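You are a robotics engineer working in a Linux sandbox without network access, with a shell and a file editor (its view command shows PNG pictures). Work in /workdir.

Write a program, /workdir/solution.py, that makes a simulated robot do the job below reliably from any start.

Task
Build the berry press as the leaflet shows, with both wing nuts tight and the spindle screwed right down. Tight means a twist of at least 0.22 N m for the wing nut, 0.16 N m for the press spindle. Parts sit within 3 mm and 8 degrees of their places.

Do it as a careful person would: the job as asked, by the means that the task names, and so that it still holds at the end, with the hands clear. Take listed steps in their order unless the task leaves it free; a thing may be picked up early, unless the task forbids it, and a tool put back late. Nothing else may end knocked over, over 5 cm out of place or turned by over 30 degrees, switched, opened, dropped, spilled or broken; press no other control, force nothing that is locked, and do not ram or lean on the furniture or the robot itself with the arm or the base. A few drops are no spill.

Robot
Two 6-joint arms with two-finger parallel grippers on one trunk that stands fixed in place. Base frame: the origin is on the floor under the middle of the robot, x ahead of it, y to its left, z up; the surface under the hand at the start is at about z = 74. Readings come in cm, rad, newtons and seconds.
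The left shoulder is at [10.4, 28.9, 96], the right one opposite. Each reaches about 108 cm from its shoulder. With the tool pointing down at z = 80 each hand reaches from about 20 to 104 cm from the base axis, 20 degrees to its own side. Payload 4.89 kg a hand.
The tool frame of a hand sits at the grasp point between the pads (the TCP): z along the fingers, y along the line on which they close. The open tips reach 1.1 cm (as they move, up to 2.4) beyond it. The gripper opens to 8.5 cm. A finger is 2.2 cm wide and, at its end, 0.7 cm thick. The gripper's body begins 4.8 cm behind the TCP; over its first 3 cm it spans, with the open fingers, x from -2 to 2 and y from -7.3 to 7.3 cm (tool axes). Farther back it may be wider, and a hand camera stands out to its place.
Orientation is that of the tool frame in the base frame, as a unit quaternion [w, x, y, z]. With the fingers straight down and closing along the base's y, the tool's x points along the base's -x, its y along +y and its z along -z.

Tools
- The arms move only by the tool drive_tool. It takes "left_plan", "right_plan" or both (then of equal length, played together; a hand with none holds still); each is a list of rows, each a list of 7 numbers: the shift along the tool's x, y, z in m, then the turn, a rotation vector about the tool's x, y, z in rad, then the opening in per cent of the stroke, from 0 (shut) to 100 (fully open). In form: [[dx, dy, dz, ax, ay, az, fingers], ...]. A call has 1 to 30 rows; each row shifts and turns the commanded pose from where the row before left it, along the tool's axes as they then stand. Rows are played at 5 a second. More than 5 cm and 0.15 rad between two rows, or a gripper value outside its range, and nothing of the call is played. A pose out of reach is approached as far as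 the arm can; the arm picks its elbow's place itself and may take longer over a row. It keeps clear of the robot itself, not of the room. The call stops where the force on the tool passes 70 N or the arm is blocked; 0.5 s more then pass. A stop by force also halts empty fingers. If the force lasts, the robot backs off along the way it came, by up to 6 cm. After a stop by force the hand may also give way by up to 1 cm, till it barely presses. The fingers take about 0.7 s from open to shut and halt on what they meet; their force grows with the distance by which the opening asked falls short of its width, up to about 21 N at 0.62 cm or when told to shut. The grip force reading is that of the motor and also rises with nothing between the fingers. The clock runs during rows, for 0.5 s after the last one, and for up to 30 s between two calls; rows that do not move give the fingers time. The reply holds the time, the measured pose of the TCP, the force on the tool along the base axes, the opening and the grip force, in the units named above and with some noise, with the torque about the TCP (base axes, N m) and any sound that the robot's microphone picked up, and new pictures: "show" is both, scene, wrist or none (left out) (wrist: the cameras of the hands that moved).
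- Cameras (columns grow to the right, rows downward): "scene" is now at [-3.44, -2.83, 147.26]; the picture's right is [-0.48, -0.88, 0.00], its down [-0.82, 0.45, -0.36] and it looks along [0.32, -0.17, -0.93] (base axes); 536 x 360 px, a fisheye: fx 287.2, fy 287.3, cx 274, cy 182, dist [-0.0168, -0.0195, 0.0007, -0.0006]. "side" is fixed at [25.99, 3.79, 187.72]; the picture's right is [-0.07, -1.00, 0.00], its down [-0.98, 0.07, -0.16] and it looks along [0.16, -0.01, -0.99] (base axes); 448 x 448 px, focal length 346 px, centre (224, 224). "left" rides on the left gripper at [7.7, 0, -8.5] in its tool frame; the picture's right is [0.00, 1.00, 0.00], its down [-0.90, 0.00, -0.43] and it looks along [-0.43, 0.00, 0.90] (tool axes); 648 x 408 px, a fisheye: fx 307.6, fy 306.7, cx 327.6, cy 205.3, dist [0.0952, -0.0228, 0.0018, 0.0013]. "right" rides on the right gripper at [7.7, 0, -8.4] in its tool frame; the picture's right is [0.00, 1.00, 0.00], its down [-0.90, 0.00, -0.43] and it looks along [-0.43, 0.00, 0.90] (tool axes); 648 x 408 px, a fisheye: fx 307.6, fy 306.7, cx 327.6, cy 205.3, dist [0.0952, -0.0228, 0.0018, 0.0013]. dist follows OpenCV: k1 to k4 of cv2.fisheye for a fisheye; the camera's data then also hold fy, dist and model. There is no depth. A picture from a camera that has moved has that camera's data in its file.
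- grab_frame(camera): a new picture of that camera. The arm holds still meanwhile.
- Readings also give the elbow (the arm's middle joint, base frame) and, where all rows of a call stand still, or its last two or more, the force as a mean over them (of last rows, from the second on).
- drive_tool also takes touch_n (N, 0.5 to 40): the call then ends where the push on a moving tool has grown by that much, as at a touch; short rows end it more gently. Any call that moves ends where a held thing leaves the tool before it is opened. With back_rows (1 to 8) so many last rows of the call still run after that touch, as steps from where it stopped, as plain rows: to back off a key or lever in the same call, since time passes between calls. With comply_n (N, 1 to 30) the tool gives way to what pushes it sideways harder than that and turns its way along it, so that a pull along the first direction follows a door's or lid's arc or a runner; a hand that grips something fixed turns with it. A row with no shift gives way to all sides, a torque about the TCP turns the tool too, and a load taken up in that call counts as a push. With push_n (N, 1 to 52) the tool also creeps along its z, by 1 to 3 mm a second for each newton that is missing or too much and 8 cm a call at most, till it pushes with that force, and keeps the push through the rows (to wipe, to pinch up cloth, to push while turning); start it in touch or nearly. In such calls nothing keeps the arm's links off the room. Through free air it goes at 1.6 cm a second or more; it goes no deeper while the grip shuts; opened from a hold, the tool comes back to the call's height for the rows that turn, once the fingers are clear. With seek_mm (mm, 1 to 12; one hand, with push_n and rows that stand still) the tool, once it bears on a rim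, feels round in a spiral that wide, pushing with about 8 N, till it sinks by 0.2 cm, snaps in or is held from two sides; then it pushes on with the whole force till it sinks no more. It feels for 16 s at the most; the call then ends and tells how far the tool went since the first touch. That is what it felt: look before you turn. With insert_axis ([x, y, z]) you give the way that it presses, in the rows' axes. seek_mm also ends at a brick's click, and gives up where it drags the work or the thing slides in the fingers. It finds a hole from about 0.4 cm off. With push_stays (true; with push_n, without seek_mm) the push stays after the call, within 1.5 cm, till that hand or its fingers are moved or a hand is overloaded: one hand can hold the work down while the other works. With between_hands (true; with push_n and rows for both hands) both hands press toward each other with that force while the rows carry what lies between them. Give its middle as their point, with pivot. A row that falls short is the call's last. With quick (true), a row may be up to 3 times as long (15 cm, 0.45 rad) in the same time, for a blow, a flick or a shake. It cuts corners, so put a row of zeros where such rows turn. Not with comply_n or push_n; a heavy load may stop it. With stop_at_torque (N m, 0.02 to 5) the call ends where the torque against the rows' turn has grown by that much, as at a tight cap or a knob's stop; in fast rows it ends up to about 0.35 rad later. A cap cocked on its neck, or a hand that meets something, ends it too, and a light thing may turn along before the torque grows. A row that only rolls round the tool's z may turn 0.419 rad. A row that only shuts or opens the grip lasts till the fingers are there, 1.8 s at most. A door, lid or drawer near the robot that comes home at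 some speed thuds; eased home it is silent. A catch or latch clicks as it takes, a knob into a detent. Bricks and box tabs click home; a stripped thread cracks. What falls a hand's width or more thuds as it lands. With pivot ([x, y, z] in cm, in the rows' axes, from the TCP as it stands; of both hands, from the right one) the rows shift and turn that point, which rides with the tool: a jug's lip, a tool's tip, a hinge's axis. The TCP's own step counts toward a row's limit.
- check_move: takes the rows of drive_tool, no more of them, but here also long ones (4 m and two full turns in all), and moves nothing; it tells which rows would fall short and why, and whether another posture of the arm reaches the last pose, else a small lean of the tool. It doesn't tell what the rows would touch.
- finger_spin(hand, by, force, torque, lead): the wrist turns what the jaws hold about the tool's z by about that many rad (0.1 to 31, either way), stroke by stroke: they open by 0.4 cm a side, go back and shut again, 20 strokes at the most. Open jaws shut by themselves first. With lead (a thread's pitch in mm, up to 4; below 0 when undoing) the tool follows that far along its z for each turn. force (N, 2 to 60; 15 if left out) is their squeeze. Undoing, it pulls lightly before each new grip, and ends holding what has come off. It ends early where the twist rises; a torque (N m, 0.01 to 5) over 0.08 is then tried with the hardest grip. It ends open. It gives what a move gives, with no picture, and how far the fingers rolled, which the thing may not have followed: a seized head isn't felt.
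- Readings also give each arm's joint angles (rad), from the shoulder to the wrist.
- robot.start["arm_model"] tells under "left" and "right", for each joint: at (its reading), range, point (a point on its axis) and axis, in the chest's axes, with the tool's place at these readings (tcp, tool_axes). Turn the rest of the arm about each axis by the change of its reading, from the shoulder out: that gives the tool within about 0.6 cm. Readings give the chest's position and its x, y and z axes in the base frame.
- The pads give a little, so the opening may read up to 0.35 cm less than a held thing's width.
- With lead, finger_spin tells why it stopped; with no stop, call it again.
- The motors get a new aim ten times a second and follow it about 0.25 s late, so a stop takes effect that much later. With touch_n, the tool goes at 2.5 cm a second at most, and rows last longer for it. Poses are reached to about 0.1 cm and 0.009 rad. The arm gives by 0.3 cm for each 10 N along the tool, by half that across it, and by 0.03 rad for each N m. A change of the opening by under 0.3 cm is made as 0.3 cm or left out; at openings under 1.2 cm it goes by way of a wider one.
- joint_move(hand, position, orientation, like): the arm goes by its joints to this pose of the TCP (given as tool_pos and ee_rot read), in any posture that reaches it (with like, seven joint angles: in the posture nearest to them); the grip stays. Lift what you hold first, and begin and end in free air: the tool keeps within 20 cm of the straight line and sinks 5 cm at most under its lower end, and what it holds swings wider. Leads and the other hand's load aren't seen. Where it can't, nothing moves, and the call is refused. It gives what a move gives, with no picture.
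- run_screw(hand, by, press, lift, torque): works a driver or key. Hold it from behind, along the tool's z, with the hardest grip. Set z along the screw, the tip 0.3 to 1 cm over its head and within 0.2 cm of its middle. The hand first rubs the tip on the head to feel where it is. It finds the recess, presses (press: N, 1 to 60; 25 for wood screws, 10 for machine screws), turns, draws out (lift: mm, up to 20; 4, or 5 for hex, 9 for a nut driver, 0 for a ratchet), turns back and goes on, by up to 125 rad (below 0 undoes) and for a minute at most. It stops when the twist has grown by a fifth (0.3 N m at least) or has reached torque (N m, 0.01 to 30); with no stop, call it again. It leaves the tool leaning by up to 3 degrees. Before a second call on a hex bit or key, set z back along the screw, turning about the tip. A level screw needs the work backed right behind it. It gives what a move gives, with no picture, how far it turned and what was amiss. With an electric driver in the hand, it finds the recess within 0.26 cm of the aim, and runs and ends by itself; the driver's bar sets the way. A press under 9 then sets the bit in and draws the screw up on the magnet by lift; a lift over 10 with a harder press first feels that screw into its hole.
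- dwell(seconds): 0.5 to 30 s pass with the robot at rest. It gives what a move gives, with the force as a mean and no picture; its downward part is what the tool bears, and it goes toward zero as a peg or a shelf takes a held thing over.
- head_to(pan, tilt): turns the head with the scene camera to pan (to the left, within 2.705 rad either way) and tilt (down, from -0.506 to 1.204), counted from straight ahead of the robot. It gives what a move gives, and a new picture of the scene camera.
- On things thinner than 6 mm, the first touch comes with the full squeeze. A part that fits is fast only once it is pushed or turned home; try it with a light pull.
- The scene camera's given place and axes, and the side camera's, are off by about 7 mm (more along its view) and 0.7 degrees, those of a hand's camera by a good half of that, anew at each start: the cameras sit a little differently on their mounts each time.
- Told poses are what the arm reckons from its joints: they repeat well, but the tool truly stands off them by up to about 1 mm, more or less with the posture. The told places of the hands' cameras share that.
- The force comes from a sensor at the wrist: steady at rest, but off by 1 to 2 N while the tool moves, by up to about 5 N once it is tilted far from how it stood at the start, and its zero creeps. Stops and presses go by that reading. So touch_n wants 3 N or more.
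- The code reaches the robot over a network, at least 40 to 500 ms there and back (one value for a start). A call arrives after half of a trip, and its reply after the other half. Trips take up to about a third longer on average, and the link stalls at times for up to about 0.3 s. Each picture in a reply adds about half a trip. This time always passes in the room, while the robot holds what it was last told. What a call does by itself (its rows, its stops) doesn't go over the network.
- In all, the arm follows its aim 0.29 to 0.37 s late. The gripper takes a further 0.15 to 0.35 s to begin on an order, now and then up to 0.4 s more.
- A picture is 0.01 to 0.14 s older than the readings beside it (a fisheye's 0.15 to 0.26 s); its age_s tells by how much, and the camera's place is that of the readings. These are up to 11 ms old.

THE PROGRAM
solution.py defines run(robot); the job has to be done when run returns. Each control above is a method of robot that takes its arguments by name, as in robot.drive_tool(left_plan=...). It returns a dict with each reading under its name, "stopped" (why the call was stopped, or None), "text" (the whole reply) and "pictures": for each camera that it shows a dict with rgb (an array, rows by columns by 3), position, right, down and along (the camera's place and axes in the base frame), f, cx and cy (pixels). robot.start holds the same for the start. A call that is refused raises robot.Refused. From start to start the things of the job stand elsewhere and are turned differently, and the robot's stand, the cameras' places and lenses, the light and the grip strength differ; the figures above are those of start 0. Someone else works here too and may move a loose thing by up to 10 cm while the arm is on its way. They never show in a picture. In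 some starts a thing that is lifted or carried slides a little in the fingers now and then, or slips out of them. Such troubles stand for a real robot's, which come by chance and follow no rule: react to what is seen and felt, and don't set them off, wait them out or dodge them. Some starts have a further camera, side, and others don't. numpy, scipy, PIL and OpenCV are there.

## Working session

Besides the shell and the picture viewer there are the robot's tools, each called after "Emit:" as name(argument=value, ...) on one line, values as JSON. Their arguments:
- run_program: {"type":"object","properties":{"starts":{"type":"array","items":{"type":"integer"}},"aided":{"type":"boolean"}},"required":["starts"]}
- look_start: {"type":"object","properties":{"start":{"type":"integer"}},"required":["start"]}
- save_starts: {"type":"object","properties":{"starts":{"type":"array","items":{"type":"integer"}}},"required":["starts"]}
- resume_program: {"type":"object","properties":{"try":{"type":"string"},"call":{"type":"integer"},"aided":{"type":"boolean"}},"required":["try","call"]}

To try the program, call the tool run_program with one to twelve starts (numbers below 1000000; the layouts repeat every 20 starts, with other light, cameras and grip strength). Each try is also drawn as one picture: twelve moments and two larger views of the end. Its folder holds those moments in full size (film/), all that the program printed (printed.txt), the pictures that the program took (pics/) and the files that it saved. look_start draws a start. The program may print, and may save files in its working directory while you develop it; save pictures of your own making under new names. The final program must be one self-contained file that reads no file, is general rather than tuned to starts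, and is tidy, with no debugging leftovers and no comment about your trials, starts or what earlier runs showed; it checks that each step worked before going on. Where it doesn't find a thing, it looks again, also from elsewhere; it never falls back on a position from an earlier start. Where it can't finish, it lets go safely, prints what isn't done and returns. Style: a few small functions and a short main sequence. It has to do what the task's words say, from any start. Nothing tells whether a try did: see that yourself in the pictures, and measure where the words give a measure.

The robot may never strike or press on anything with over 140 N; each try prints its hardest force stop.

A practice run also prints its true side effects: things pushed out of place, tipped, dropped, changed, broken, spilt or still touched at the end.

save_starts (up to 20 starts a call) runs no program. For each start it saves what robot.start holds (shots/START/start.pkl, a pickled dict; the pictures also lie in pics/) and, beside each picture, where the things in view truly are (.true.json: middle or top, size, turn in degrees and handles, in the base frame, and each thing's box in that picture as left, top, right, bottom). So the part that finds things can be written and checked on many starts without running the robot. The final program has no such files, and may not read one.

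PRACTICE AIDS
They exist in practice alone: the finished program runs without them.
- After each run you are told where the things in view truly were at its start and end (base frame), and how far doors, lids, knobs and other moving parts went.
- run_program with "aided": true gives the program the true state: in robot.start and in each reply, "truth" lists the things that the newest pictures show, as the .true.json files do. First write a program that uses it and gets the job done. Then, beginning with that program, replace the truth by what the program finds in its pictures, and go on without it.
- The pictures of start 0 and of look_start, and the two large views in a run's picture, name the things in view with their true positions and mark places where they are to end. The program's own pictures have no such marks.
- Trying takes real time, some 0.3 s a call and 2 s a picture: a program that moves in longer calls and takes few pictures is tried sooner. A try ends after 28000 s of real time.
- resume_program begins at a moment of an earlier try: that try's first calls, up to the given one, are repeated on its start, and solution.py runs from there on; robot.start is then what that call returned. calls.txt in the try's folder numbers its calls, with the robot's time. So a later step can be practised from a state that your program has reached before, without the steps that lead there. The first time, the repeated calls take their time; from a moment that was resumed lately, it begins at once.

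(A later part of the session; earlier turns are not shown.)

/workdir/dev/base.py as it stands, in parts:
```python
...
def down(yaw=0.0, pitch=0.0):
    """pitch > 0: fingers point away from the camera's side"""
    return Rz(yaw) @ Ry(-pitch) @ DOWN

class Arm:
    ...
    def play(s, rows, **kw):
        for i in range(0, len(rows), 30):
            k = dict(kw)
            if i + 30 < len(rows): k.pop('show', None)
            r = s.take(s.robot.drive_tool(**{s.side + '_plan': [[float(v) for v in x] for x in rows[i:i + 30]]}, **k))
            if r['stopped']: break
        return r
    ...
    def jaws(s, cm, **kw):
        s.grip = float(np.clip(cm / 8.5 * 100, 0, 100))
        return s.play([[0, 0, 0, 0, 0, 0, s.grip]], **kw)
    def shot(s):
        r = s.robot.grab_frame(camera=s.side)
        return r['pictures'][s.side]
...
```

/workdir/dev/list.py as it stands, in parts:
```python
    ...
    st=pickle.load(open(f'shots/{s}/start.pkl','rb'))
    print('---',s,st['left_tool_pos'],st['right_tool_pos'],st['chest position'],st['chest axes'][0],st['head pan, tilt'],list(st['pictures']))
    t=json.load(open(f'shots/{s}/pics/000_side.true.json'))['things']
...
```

View /workdir/dev/a.png

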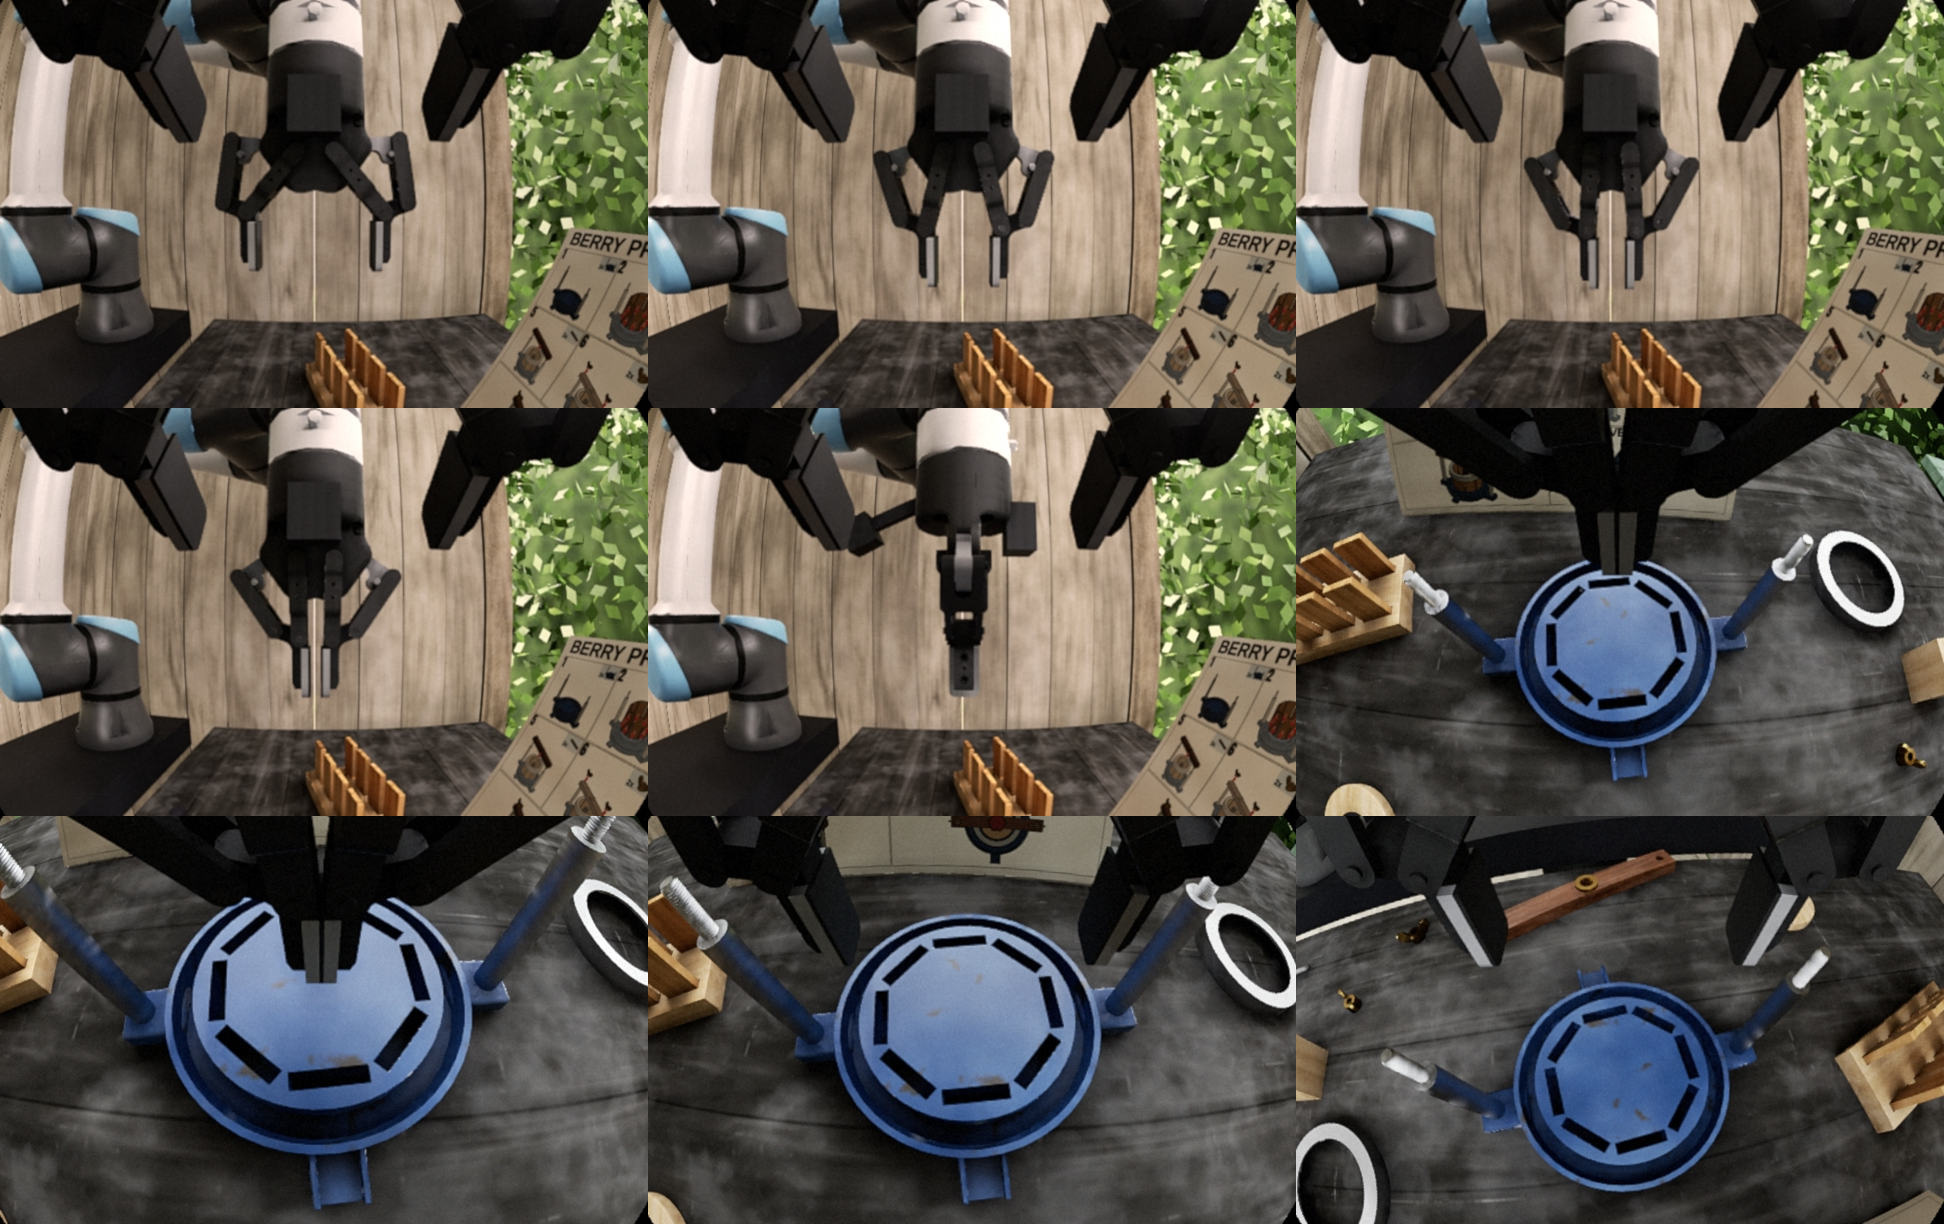

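```bash
cd /workdir; cat > dev/vis0.py <<'E'
import numpy as np, cv2, json, pickle
from scipy.spatial.transform import Rotation as Rot
from PIL import Image
class View:
    def __init__(s, pic, fix=np.zeros(6)):
        s.pic = pic; s.rgb = pic['rgb']
        A = np.array([pic['right'], pic['down'], pic['along']], float).T
        u, _, vt = np.linalg.svd(A); s.A0 = u @ vt; s.p0 = np.array(pic['position'], float)
        s.f = np.array([pic['f'], pic.get('fy', pic['f'])]); s.c = np.array([pic['cx'], pic['cy']])
        s.k = pic.get('dist') if pic.get('model') == 'fisheye' else None
        s.mount(fix)
    def mount(s, fix):
        s.p = s.p0 + s.A0 @ fix[:3]; s.A = s.A0 @ Rot.from_rotvec(fix[3:6]).as_matrix(); return s
    def project(s, P):
        q = (np.asarray(P, float) - s.p) @ s.A
        r = np.hypot(q[..., 0], q[..., 1]) + 1e-9
        t = np.arctan2(r, q[..., 2])
        if s.k is None: d = np.tan(np.minimum(t, 1.5))
        else:
            t2 = t * t; k = s.k; d = t * (1 + t2 * (k[0] + t2 * (k[1] + t2 * (k[2] + t2 * k[3]))))
        return q[..., :2] * (d / r)[..., None] * s.f + s.c
    def ray(s, uv):
        m = (np.asarray(uv, float) - s.c) / s.f; d = np.linalg.norm(m, axis=-1) + 1e-9
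        if s.k is None: t = np.arctan(d)
        else:
            t = d.copy(); k = s.k
            for _ in range(12):
                t2 = t * t; t = d / (1 + t2 * (k[0] + t2 * (k[1] + t2 * (k[2] + t2 * k[3]))))
        return np.concatenate([m * (np.sin(t) / d)[..., None], np.cos(t)[..., None]], -1) @ s.A.T
    def on_level(s, uv, z):
        d = s.ray(uv); return s.p + d * ((z - s.p[2]) / d[..., 2])[..., None]
    def plane(s, o, ex, ey, half, res):
        g = np.arange(-half, half + 1e-9, res)
        P = np.asarray(o, float) + g[None, :, None] * np.asarray(ex, float) + g[:, None, None] * np.asarray(ey, float)
        uv = s.project(P).astype(np.float32)
        return cv2.remap(s.rgb, uv[..., 0], uv[..., 1], cv2.INTER_CUBIC)
def load(path):
    d = json.load(open(path.replace('.png', '.json'))); d['rgb'] = np.array(Image.open(path).convert('RGB')); return d
def grid(im, half, res, step=1):
    im = im.copy(); ov = im.copy()
    for t in np.arange(-np.floor(half), half + 1e-6, step):
        i = int(round((t + half) / res)); c = (255, 0, 255) if abs(t) < 1e-6 else (0, 255, 0)
        cv2.line(ov, (i, 0), (i, im.shape[0]), c, 1); cv2.line(ov, (0, i), (im.shape[1], i), c, 1)
    im = cv2.addWeighted(im, .7, ov, .3, 0)
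    for t in np.arange(-np.floor(half), half + 1e-6, 1):
        i = int(round((t + half) / res))
        cv2.putText(im, '%d' % t, (i + 2, 12), 0, .4, (255, 255, 0)); cv2.putText(im, '%d' % t, (2, i - 2), 0, .4, (255, 255, 0))
    return im
def save(name, ims, cols=3):
    h = max(i.shape[0] for i in ims); w = max(i.shape[1] for i in ims)
    M = np.zeros((h * ((len(ims) + cols - 1) // cols), w * min(cols, len(ims)), 3), np.uint8)
    for k, i in enumerate(ims):
        if i.ndim == 2: i = np.dstack([i] * 3)
        M[(k // cols) * h:(k // cols) * h + i.shape[0], (k % cols) * w:(k % cols) * w + i.shape[1]] = i
    Image.fromarray(M).save(name)
E
cat > dev/ba.py <<'E'
from vis0 import *
from scipy.optimize import least_squares
from scipy.ndimage import map_coordinates
np.set_printoptions(precision=3, suppress=True, linewidth=200)
log = pickle.load(open('../runs/003_start0/log.pkl', 'rb'))
def model(x, g):
    # x: cx, cy, z, yaw; g: r_in, r_out, halfw
    P, N = [], []
    for k in range(8):
        a = x[3] + k * np.pi / 4; e = np.array([np.cos(a), np.sin(a), 0]); t = np.array([-e[1], e[0], 0])
        for s in np.linspace(-1.5, 1.5, 9):
            P += [g[0] * e + s * t, g[1] * e + s * t]; N += [e, -e]
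        for s in (-.15, 0, .15):
            m = (g[0] + g[1]) / 2 + s
            P += [m * e + g[2] * t, m * e - g[2] * t]; N += [-t, t]
    return np.array(P) + x[:3], np.array(N)
def edges(v, P, N, reach, lin=True):
    uv = v.project(P); T = np.cross(N, [0, 0, 1.]); t = v.project(P + .01 * T) - uv; t /= np.linalg.norm(t, axis=1)[:, None]
    n = np.c_[-t[:, 1], t[:, 0]]; n *= np.sign((n * (v.project(P + .01 * N) - uv)).sum(1))[:, None]
    s = np.arange(-reach - 1, reach + 1.01, .25); q = uv[:, None] + s[None, :, None] * n[:, None]
    im = v.rgb[..., 2].astype(float)
    if lin: im = 255 * (im / 255) ** GAM
    im = cv2.GaussianBlur(im, (0, 0), .6)
    pr = map_coordinates(im, [q[..., 1], q[..., 0]], order=1)
    g = pr[:, :-8] - pr[:, 8:]; s = s[4:-4]; i = g.argmax(1); top = g.max(1)
    w = np.clip(g - .6 * top[:, None], 0, None) * (abs(s[None] - s[i][:, None]) < 2)
    d = (w * s).sum(1) / (w.sum(1) + 1e-9)
    return uv + d[:, None] * n, n, (top > .4 * np.median(top)) & (i > 0) & (i < len(s) - 1)
import sys
GAM = float(sys.argv[1])
for side in ('left', 'right'):
    V = [View(l['pic']) for l in log if l['side'] == side and l['tag'] in ('pan', 'closed')]
    x = np.r_[45.4, -1, 77.4, np.radians(-84), 4.6, 5.5, 1.9, np.zeros(6)]
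    # centre from blue blob
    v = V[13]; m = ((v.rgb[..., 2].astype(int) - v.rgb[..., 0]) > 25).astype(np.uint8)
    m = cv2.morphologyEx(m, cv2.MORPH_CLOSE, np.ones((25, 25))); m = cv2.morphologyEx(m, cv2.MORPH_OPEN, cv2.getStructuringElement(2, (121, 121)))
    yy, xx = np.nonzero(m); x[:2] = v.on_level(np.array([xx.mean(), yy.mean()]), 77)[:2]
    for reach in (9, 7, 5, 3, 2, 2):
        obs = []
        for v in V:
            v.mount(x[7:]); obs.append(edges(v, *model(x[:4], x[4:7]), reach))
        def res(x, sep=False):
            P, N = model(x[:4], x[4:7]); r = [((v.mount(x[7:]).project(P) - o[0]) * o[1]).sum(1)[o[2]] for v, o in zip(V, obs)]
            return r if sep else np.concatenate(r)
        x = least_squares(res, x, loss='cauchy', f_scale=max(.3, reach / 5)).x
    print(side, x[:3], np.degrees(x[3]), x[4:7], x[7:10], np.degrees(x[10:]))
    print(np.array([np.median(abs(r)) for r in res(x, True)]))
    pickle.dump(x[7:], open(f'fix_{side}.pkl', 'wb'))
    for v, o in zip(V, obs):
        v.mount(x[7:])
        s = least_squares(lambda y: ((v.project(model(y, x[4:7])[0]) - o[0]) * o[1]).sum(1)[o[2]], x[:4], loss='cauchy', f_scale=.3)
        print('  ', v.p0, (s.x - x[:4])[:3] * 10, np.degrees(s.x[3] - x[3]).round(2), np.median(abs(s.fun)).round(2), o[2].sum())
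E
cd dev; python3 ba.py 1; python3 ba.py 2.2 | grep -v '^  '
```

```text
left [46.695 -0.814 77.383] -84.36410005878233 [4.801 5.62  1.812] [0.034 0.042 0.762] [-0.132  0.073  0.3  ]
[0.125 0.122 0.152 0.095 0.115 0.149 0.168 0.181 0.245 0.091 0.152 0.3   0.193 0.135 0.149 0.217 0.292 0.125 0.198]
   [ 53.    -2.17 100.52] [-0.054 -0.121  0.013] 0.02 0.1 192
   [ 51.5    3.57 100.51] [-0.119  0.072 -0.069] 0.0 0.07 191
   [ 45.57   6.63 100.4 ] [-0.041  0.102 -0.231] 0.02 0.08 192
   [ 40.1    4.49 100.5 ] [0.008 0.094 0.052] -0.05 0.08 192
   [ 37.71  -0.94 100.47] [ 0.012 -0.089 -0.206] -0.03 0.08 192
   [ 40.03  -6.47 100.4 ] [ 0.078  0.155 -0.073] -0.05 0.1 192
   [ 45.62  -8.68 100.46] [ 0.055 -0.157 -0.122] -0.06 0.07 192
   [37.75 -1.02 94.43] [-0.069 -0.031  0.329] 0.04 0.1 192
   [33.24 -0.93 96.43] [-0.344  0.008  0.069] 0.01 0.09 192
   [ 39.4    1.99 100.5 ] [ 0.126 -0.041 -0.144] -0.02 0.08 192
   [ 32.24  -5.87 102.46] [ 0.293  0.238 -0.426] 0.06 0.12 192
   [ 32.39   6.11 102.47] [-0.031  0.336 -0.407] -0.03 0.14 192
   [ 32.3   -1.08 112.49] [ 0.352 -0.154 -0.579] -0.04 0.17 191
   [ 45.43  -0.98 103.97] [0.109 0.143 0.107] 0.05 0.08 191
   [ 45.32  -1.05 103.99] [-0.016 -0.199  0.101] -0.01 0.09 191
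   [ 45.38  -0.94 103.99] [-0.036 -0.301 -0.079] 0.0 0.08 190
   [25.94 -0.93 95.36] [ 0.252 -0.312  0.112] 0.01 0.13 192
   [ 37.77  -1.   101.46] [-0.056  0.059 -0.179] -0.01 0.09 192
   [37.76 -1.   91.46] [-0.015  0.065  0.177] 0.02 0.14 160
right [46.704 -0.822 77.432] -83.92665391928918 [4.806 5.611 1.804] [-0.297 -0.099  0.679] [-0.235  0.461 -0.283]
[0.099 0.102 0.373 0.082 0.135 0.13  0.142 0.151 0.184 0.221 0.276 0.307 0.307 0.468 0.363 0.129 0.325 0.15  0.273]
   [ 45.6    6.86 100.34] [-0.048  0.023 -0.069] 0.07 0.09 192
   [ 39.86   4.55 100.32] [ 0.032  0.038 -0.11 ] -0.03 0.09 192
   [ 37.6   -1.03 100.35] [ 0.327 -0.167  0.245] -0.03 0.07 192
   [ 40.03  -6.63 100.33] [0.024 0.006 0.038] -0.0 0.09 192
   [ 45.72  -8.73 100.38] [-0.069 -0.086 -0.046] -0.05 0.09 192
   [ 51.71  -5.53 100.36] [-0.028 -0.074 -0.177] -0.0 0.11 192
   [ 53.09   0.26 100.3 ] [0.008 0.113 0.068] -0.04 0.12 191
   [37.61 -1.15 94.39] [-0.114  0.054  0.249] -0.01 0.11 192
   [33.19 -0.89 96.36] [-0.208 -0.084  0.02 ] 0.03 0.11 192
   [ 39.24   1.87 100.31] [ 0.348 -0.209 -0.801] -0.03 0.08 192
   [ 32.1   -6.02 102.32] [-0.349  0.14  -0.18 ] 0.08 0.16 192
   [ 32.28   5.98 102.44] [-0.148 -0.199 -0.685] -0.14 0.15 192
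   [ 32.12  -1.16 112.25] [ 0.279 -0.477 -0.723] 0.06 0.18 192
   [ 45.16  -1.11 103.97] [ 0.39  -0.528 -0.423] 0.04 0.09 192
   [ 45.39  -1.26 103.96] [-0.248  0.371 -0.088] -0.01 0.1 191
   [ 45.19  -0.79 103.95] [ 0.042  0.134 -0.012] 0.02 0.09 191
   [25.95 -1.12 95.06] [0.201 0.292 0.243] 0.22 0.17 192
   [ 37.51  -1.07 101.4 ] [ 0.09   0.141 -0.029] 0.04 0.1 192
   [37.51 -1.16 91.27] [-0.162 -0.094  0.356] -0.01 0.16 162
left [46.698 -0.814 77.385] -84.35489856674849 [4.76  5.662 1.854] [0.033 0.047 0.756] [-0.123  0.074  0.296]
[0.135 0.117 0.156 0.093 0.099 0.123 0.166 0.159 0.201 0.091 0.114 0.324 0.111 0.149 0.156 0.221 0.31  0.116 0.147]
right [46.706 -0.822 77.431] -83.9116459256126 [4.761 5.66  1.852] [-0.294 -0.099  0.67 ] [-0.237  0.456 -0.297]
[0.085 0.087 0.344 0.078 0.135 0.125 0.125 0.129 0.118 0.202 0.273 0.298 0.286 0.458 0.339 0.135 0.338 0.133 0.211]
```

```bash
cd /workdir/dev; cat > m1.py <<'E'
from vis0 import *
log = pickle.load(open('../runs/003_start0/log.pkl', 'rb'))
fix = {s: pickle.load(open(f'fix_{s}.pkl', 'rb')) for s in ('left', 'right')}
ims = []
for l in log:
    if l['tag'] in ('grip0.8', 'grip4.0', 'gripside'):
        v = View(l['pic'], fix['right'])
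        ims.append(grid(v.plane([45.01, 14.97 - (0.7 if l['tag'] != 'gripside' else 0), 99.88 + 6], [1, 0, 0], [0, 0, -1], 9, .03), 9, .03))
V = [View(l['pic'], fix['left']) for l in log if l['side'] == 'left']
a = np.radians(-84.355); e = np.array([np.cos(a), np.sin(a), 0]); c = np.array([46.698, -0.814, 0])
ims.append(grid(V[7].plane(c - 10 * e + [0, 0, 87], e, [0, 0, -1], 3, .01), 3, .01))
ims.append(grid(V[8].plane(c - 10 * e + [0, 0, 87], e, [0, 0, -1], 3, .01), 3, .01))
ims.append(grid(V[13].plane(c + [0, 0, 77.4], e, np.cross(e, [0, 0, 1]), 12, .04), 12, .04))
save('a.png', ims)
E
python3 m1.py
```

```text
(no output)
```

View /workdir/dev/a.png

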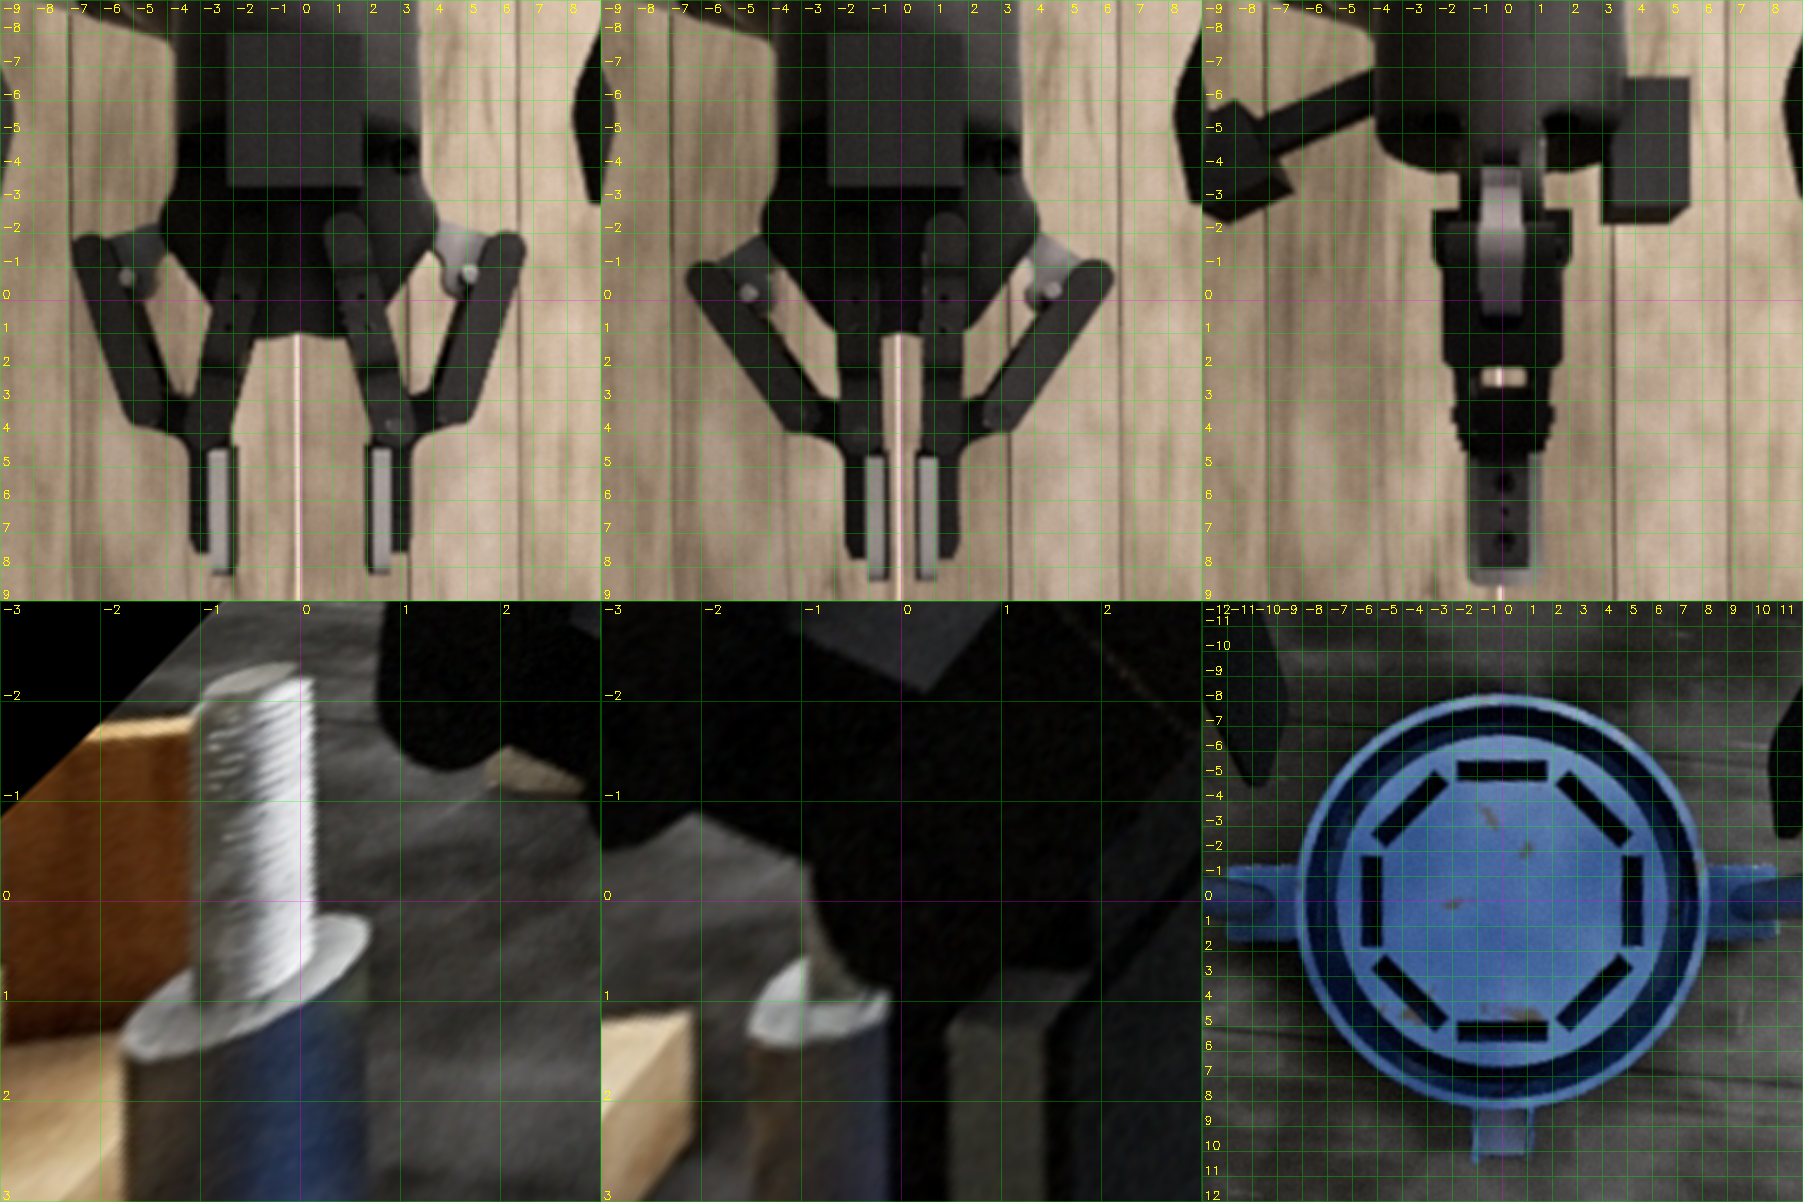

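```bash
cd /workdir/dev; cat > m2.py <<'E'
from vis0 import *
fix = {s: pickle.load(open(f'fix_{s}.pkl', 'rb')) for s in ('left', 'right')}
def V(n): return View(load(f'../runs/002_start0/pics/{n}.png'), fix[n.split('_')[1]])
def E(d): a = np.radians(d); return np.array([np.cos(a), np.sin(a), 0])
Z = np.array([0, 0, 1.])
def G(n, o, ex, ey, half): return grid((255*(V(n).plane(o, ex, ey, half, half / 300)/255)**.7).astype(np.uint8), half, half / 300)
ims = [G('042_right', [54.2, -29.4, 75.8], E(-90), E(180), 7),
 G('052_right', [33.9, -30, 75.3], E(-133), E(-223), 3),
 G('057_right', [33.9, -30, 75], E(-133), -Z, 3),
 G('066_right', [27.4, -44.9, 75.6], E(-60), E(-150), 5),
 G('076_right', [42, -36, 79.6], E(-90), E(180), 4),
 G('106_left', [28, 23, 77], E(-176), -Z, 5),
 G('101_left', [28, 23, 75.2], E(-90), E(180), 5),
 G('087_left', [49.95, 31.65, 82.6], E(-75), E(-165), 11),
 G('101_left', np.array([23.7, -1, 76]) + 6 * E(112), E(112), E(22), 8)]
save('a.png', ims)
E
python3 m2.py
```

```text
(no output)
```

View /workdir/dev/a.png

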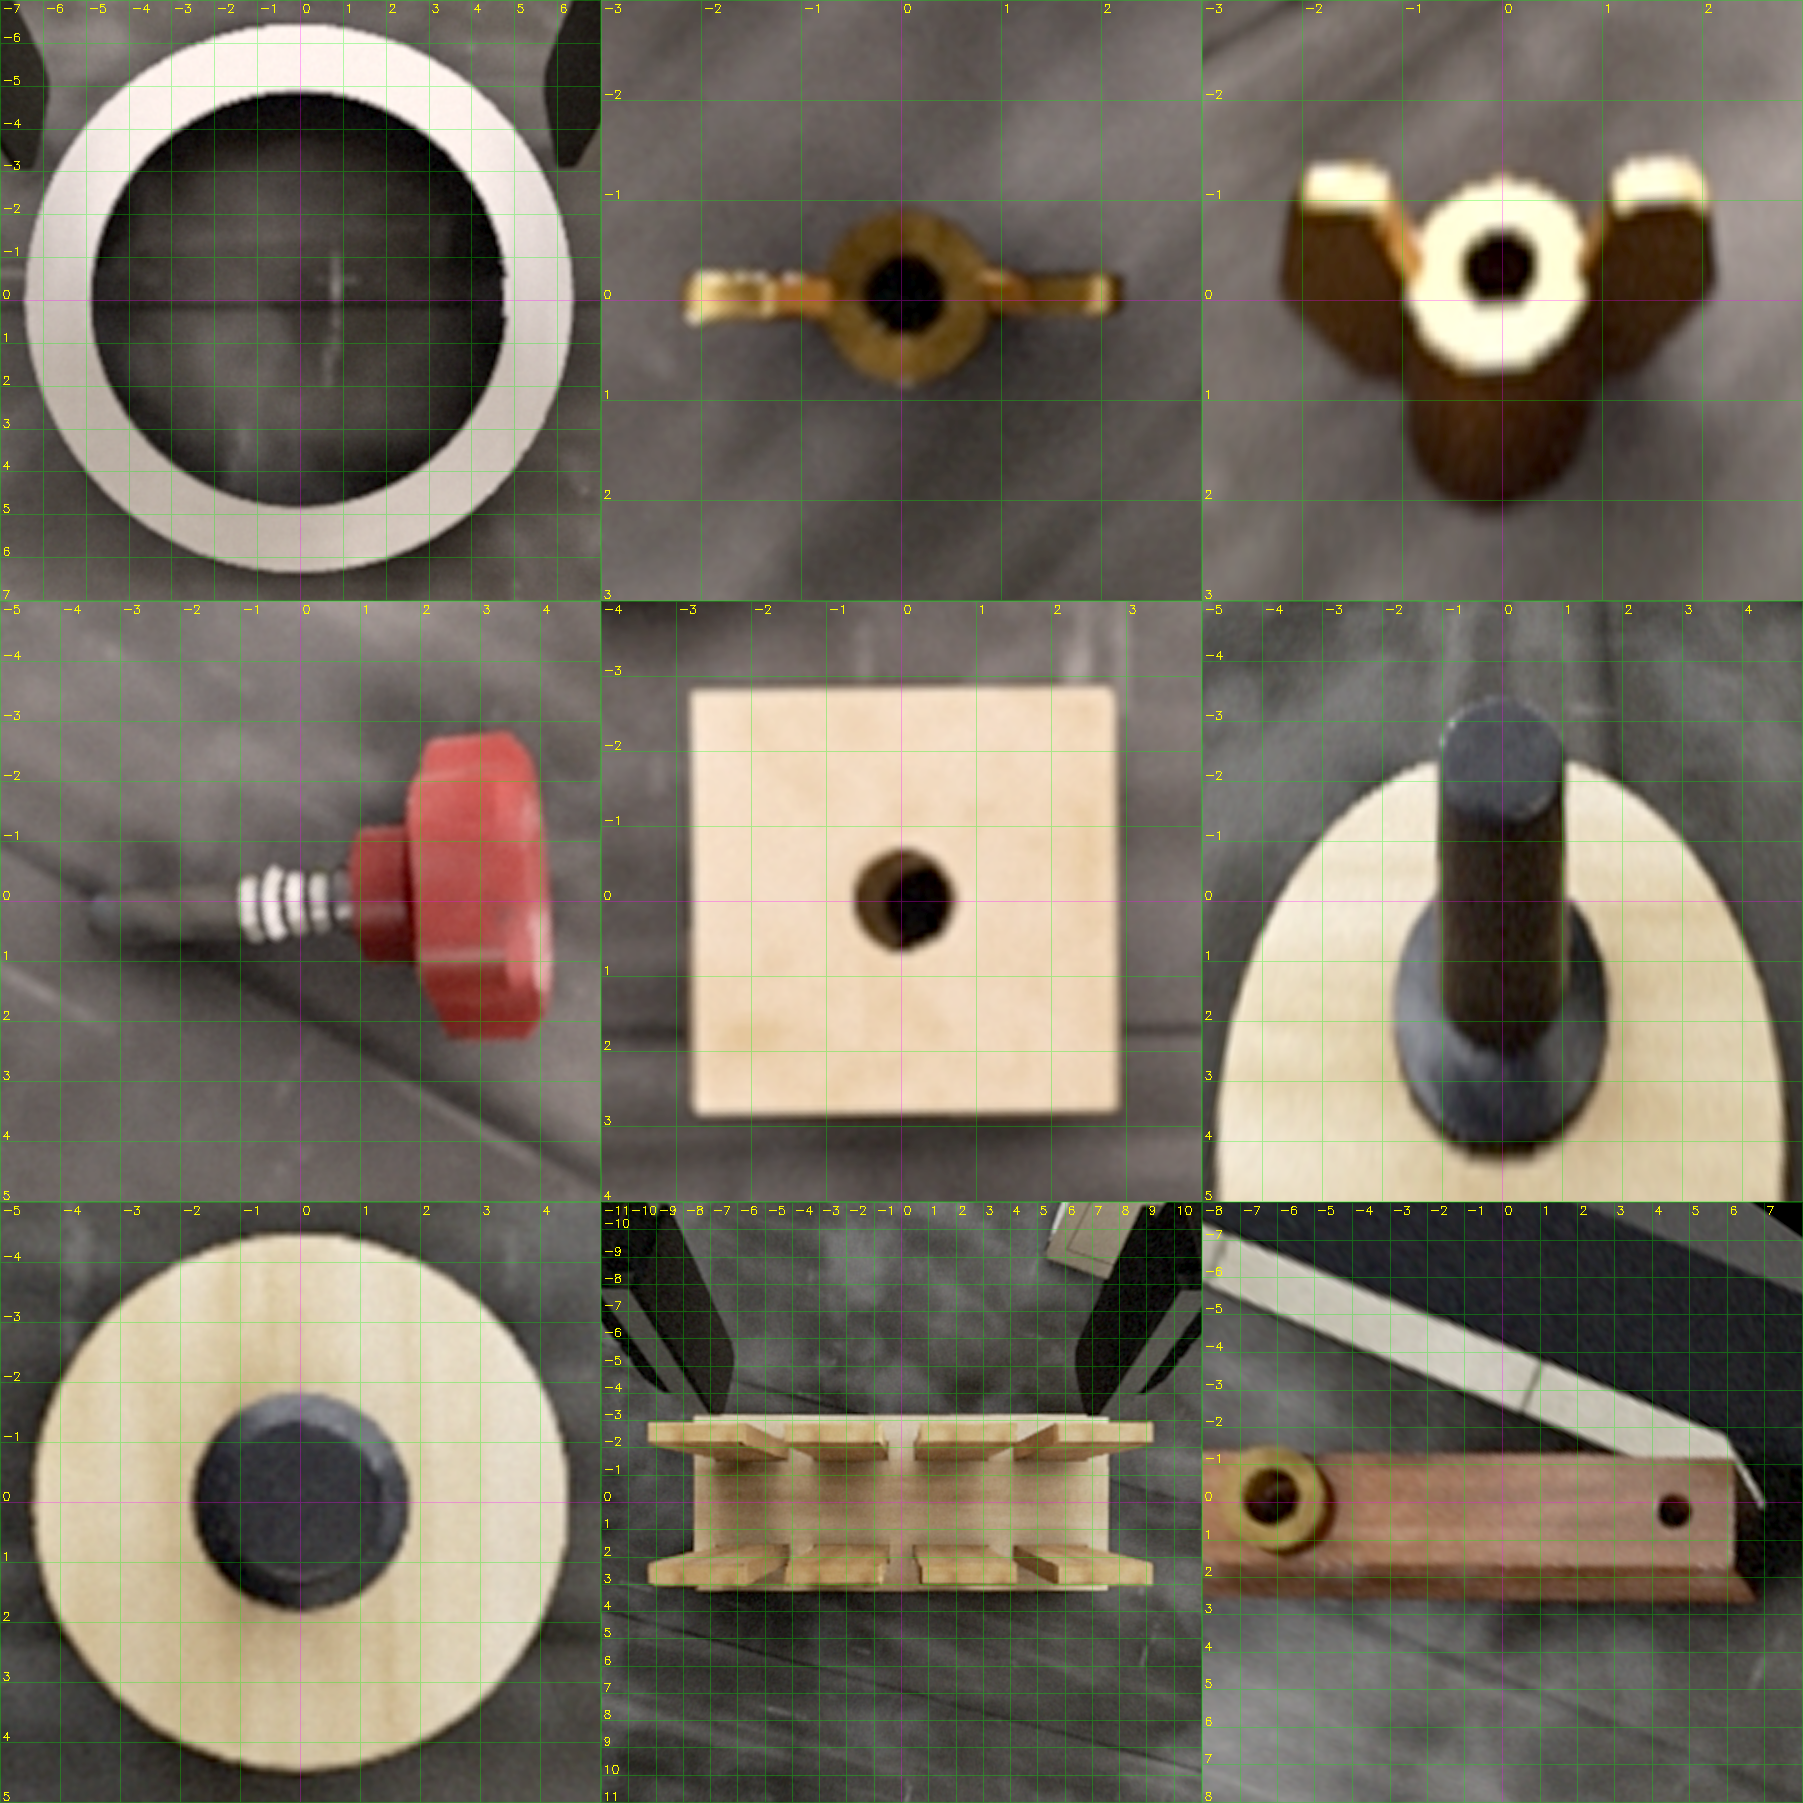

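```bash
cd /workdir; cat > dev/e3.py <<'E'
np.set_printoptions(precision=3, suppress=True, linewidth=200)
class Arm2(Arm):
    def __init__(s, robot, side):
        super().__init__(robot, side); s.ap, s.aR = s.p.copy(), s.R.copy()
    def path(s, poses, step=4.5, turn=0.14, **kw):
        rows = []
        for p, R in poses:
            R = s.aR if R is None else R
            rows += s.rows(p, R, s.ap, s.aR, step, turn); s.ap, s.aR = np.array(p, float), R
        r = s.play(rows, **kw)
        if r['stopped'] or 'push_n' in kw: s.ap, s.aR = s.p.copy(), s.R.copy()
        return r
    def go(s, p, R=None, **kw): return s.path([(p, R)], **kw)
    def err(s): return np.r_[(s.p - s.ap) * 10, Rot.from_matrix(s.R @ s.aR.T).as_rotvec() * 1000].round(1)
def E(a): return np.array([np.cos(a), np.sin(a), 0])
Z = np.array([0, 0, 1.])
def run(robot):
    L, R = Arm2(robot, 'left'), Arm2(robot, 'right')
    R.go([45, -40, 102], down())
    t = np.array([45.4, -1, 95]); L.go(t + 5 * Z, down()); L.go(t)
    for name, d in (('z1', Z), ('xyz', np.array([.5, .5, .5])), ('z.3', .3 * Z)):
        print(name)
        for i in range(5):
            L.path([(t + d, None), (t, None)]); print(L.err())
    print('sweep with detour')
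    for i in range(10):
        q = t + [.02 * i, .02 * i, 0]; L.path([(q + np.array([.5, .5, .5]), None), (q, None)]); print(L.err())
    print('sweep')
    for i in range(10, 32):
        q = t + [.02 * i, .02 * i, 0]; L.go(q); print(L.err())
    # stave
    ry = np.radians(-75); sv = np.array([49.95, 31.65, 82.6]) + 7.5 * E(ry) - 2.6 * E(ry + np.pi / 2)
    O = down(ry)
    L.jaws(2.6); L.go(sv + 8 * Z, O); L.go(sv + 3.5 * Z); L.shot(); L.go(sv + .4 * Z, step=1); print(L.err()); L.shot()
    L.jaws(0); print(L.width, L.f, L.r['left_grip_force']); L.shot()
    tip = L.R.T @ (sv - 8 * Z - L.p); tip[1] = 0; print('tip', tip)
    for i in range(3):
        L.go(L.ap + .7 * Z); print(L.f, L.m)
    L.go(L.ap + 12 * Z); L.shot()
    py = np.radians(-84.355); c = np.array([46.698, -0.814, 77.4])
    a = py - np.pi / 2; O = down(py); slot = c + 5.21 * E(a)
    L.go(slot - O @ tip + 9 * Z, O); L.shot()
    L.go(slot - O @ tip + .4 * Z, O); L.shot()
    for dx, dy in [(0, 0), (.05, 0), (.1, 0), (.15, 0), (-.05, 0), (-.1, 0), (-.15, 0), (0, .05), (0, .1), (0, .15), (0, -.05), (0, -.1), (0, -.15)]:
        q = slot + O @ [dx, dy, 0] - O @ tip
        L.go(q + .4 * Z, O); e0 = O.T @ (L.p + L.R @ tip - slot)
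        r = L.go(q - 1.0 * Z, step=.15, touch_n=4)
        print((dx, dy), e0, O.T @ (L.p + L.R @ tip - slot), L.f, L.m, bool(r['stopped']), r.get('sound'))
        L.ap, L.aR = np.r_[q[:2], L.ap[2]], O
        L.go(q + .4 * Z, O, step=.5)
    L.shot()
    q = slot + O @ [.15, .15, 0] - O @ tip
    L.go(q + .2 * Z, O); t0 = L.r['time_s']
    r = L.play([[0, 0, 0, 0, 0, 0, 0]] * 3, push_n=10, seek_mm=3); print(r['text'], r['time_s'] - t0); print(O.T @ (L.p + L.R @ tip - slot))
    L.ap, L.aR = L.p.copy(), L.R.copy(); L.shot()
    r = L.play([[0, 0, 0, 0, 0, 0, 0]] * 8, push_n=18); print(r['stopped'], O.T @ (L.p + L.R @ tip - slot), L.f, {k: v for k, v in r.items() if 'ound' in k})
    L.ap, L.aR = L.p.copy(), L.R.copy()
    L.jaws(1.8); L.go(L.ap + 8 * Z); r = robot.grab_frame(camera='left'); print([t for t in r['truth'] if t['name'] in ('oak stave', 'press pan')])
E
cat dev/base.py dev/e3.py > solution.py
```

```text
(no output)
```

Emit:
run_program(starts=[0], aided=true)

```text
start 0: the program ran to its end; ended at 157 s after 114 calls; force stops 0; side effects: none; picture: runs/004_start0/film.png
truly, at the start (base frame, cm): press pan middle [45.4, -1.0, 81.6], turned -84.0 degrees; pressing plate middle [28.0, 23.0, 76.8], turned -179.0 degrees; oak stave middle [45.5, 38.2, 78.6], turned -75.0 degrees; oak stave middle [46.8, 33.4, 78.6], turned -75.0 degrees; oak stave middle [48.1, 28.6, 78.6], turned -75.0 degrees; oak stave middle [49.4, 23.7, 78.6], turned -75.0 degrees; oak stave middle [50.5, 39.6, 78.6], turned -75.0 degrees; oak stave middle [51.8, 34.7, 78.6], turned -75.0 degrees; oak stave middle [53.1, 29.9, 78.6], turned -75.0 degrees; oak stave middle [54.4, 25.1, 78.6], turned -75.0 degrees; steel hoop middle [54.2, -29.4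, 74.9], turned -101.0 degrees; press beam middle [23.7, -1.0, 75.1], turned 112.0 degrees; wing nut middle [25.6, -22.4, 75.1], turned -66.0 degrees; wing nut middle [33.9, -30.0, 75.1], turned -133.0 degrees; press spindle middle [27.4, -44.9, 75.6], turned -175.0 degrees; press leaflet middle [73.0, 6.0, 87.3], turned -94.0 degrees
truly, at the end (base frame, cm): press pan middle [45.4, -1.0, 81.6], turned -84.0 degrees; pressing plate middle [28.0, 23.0, 76.8], turned -179.0 degrees; oak stave middle [45.5, 38.2, 78.6], turned -75.0 degrees; oak stave middle [46.8, 33.4, 78.6], turned -75.0 degrees; oak stave middle [48.1, 28.6, 78.6], turned -75.0 degrees; oak stave middle [43.2, -4.2, 77.8], turned -180.0 degrees; oak stave middle [50.5, 39.6, 78.6], turned -75.0 degrees; oak stave middle [51.8, 34.7, 78.6], turned -75.0 degrees; oak stave middle [53.1, 29.9, 78.6], turned -75.0 degrees; oak stave middle [54.4, 25.1, 78.6], turned -75.0 degrees; steel hoop middle [54.2, -29.4, 74.9], turned -101.0 degrees; press beam middle [23.7, -1.0, 75.1], turned 112.0 degrees; wing nut middle [25.6, -22.4, 75.1], turned -66.0 degrees; wing nut middle [33.9, -30.0, 75.1], turned -133.0 degrees; press spindle middle [27.4, -44.9, 75.6], turned -175.0 degrees; spindle block middle [42.0, -36.0, 76.8], turned -90.0 degrees
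-0.39 ] [-0.034 -0.044  0.15 ] [ 0.1 -0.3  1. ] [ 0.02 -0.09  0.01] True None
(0, -0.1) [-0.011 -0.054 -0.37 ] [ 0.021 -0.071 -0.05 ] [-0.5 -0.3 -0.1] [ 0.04 -0.11 -0.01] True None
(0, -0.15) [-0.018 -0.185 -0.46 ] [-0.009 -0.174 -0.16 ] [-0.2 -0.1  0.7] [ 0.01 -0.1  -0.01] True None
time_s: 150.6
left_tool_pos: [41.72, -1.19, 85.25]
left_ee_rot: [-0.003, 0.658, 0.753, -0.005]
left_ft_force: [-3.1, -4.3, 9.6]
left_mean force: [-1.27, -1.93, 7.72]
left_moment: [-0.16, 0.17, -0.02]
left_gripper_width: 0.8
left_grip_force: 21.0
left_joint angles: [0.634, 0.368, 0.0, 1.932, 2.295, 1.562, -0.803]
left_elbow: [17.92, 32.39, 135.59]
right_tool_pos: [44.98, -39.98, 101.94]
right_ee_rot: [0.0, 0.0, 1.0, 0.0]
right_ft_force: [-0.6, 0.6, -0.3]
right_mean force: [-0.42, 0.53, -0.3]
right_moment: [-0.1, -0.07, 0.0]
right_gripper_width: 8.52
right_grip_force: 0.0
right_joint angles: [-0.298, -0.262, 0.0, 2.115, 1.854, 1.571, -0.298]
right_elbow: [-4.3, -38.1, 137.08]
left joints allow a turn about the tool's z of: [2.094, -3.84]
the left tool went since the first touch: [0.09, -0.01, -0.64]
chest position: [-0.02, -0.01, 96.01]
chest axes: [[1.0, 0.0, 0.0002], [0.0, 1.0, 0.0001], [-0.0002, -0.0001, 1.0]]
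head pan, tilt: [-0.503, 1.201] 17.5
[0.074 0.124 0.569]
None [-0.024  0.125  0.749] [-4.2 -4.9 16.8] {}
[{'name': 'press pan', 'centre': [45.4, -1.0, 81.6], 'size': [23.6, 19.5, 15.2], 'yaw': -84.0, 'tilt': 0, 'foot_top_z': [74.0, 89.2]}, {'name': 'oak stave', 'centre': [45.5, 38.2, 78.6], 'size': [3.6, 0.8, 8.0], 'yaw': -75.0, 'tilt': 0, 'foot_top_z': [74.6, 82.6]}, {'name': 'oak stave', 'centre': [46.8, 33.4, 78.6], 'size': [3.6, 0.8, 8.0], 'yaw': -75.0, 'tilt': 0, 'foot_top_z': [74.6, 82.6]}, {'name': 'oak stave', 'centre': [48.1, 28.6, 78.6], 'size': [3.6, 0.8, 8.0], 'yaw': -75.0, 'tilt': 0, 'foot_top_z': [74.6, 82.6]}, {'name': 'oak stave', 'centre': [43.2, -4.2, 77.8], 'size': [3.6, 0.8, 8.0], 'yaw': -180.0, 'tilt': 90, 'foot_top_z': [77.4, 78.2]}, {'name': 'oak stave', 'centre': [50.5, 39.6, 78.6], 'size': [3.6, 0.8, 8.0], 'yaw': -75.0, 'tilt': 0, 'foot_top_z': [74.6, 82.6]}, {'name': 'oak stave', 'centre': [51.8, 34.7, 78.6], 'size': [3.6, 0.8, 8.0], 'yaw': -75.0, 'tilt': 0, 'foot_top_z': [74.6, 82.6]}, {'name': 'oak stave', 'centre': [53.1, 29.9, 78.6], 'size': [3.6, 0.8, 8.0], 'yaw': -75.0, 'tilt': 0, 'foot_top_z': [74.6, 82.6]}, {'name': 'oak stave', 'centre': [54.4, 25.1, 78.6], 'size': [3.6, 0.8, 8.0], 'yaw': -75.0, 'tilt': 0, 'foot_top_z': [74.6, 82.6]}]
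```

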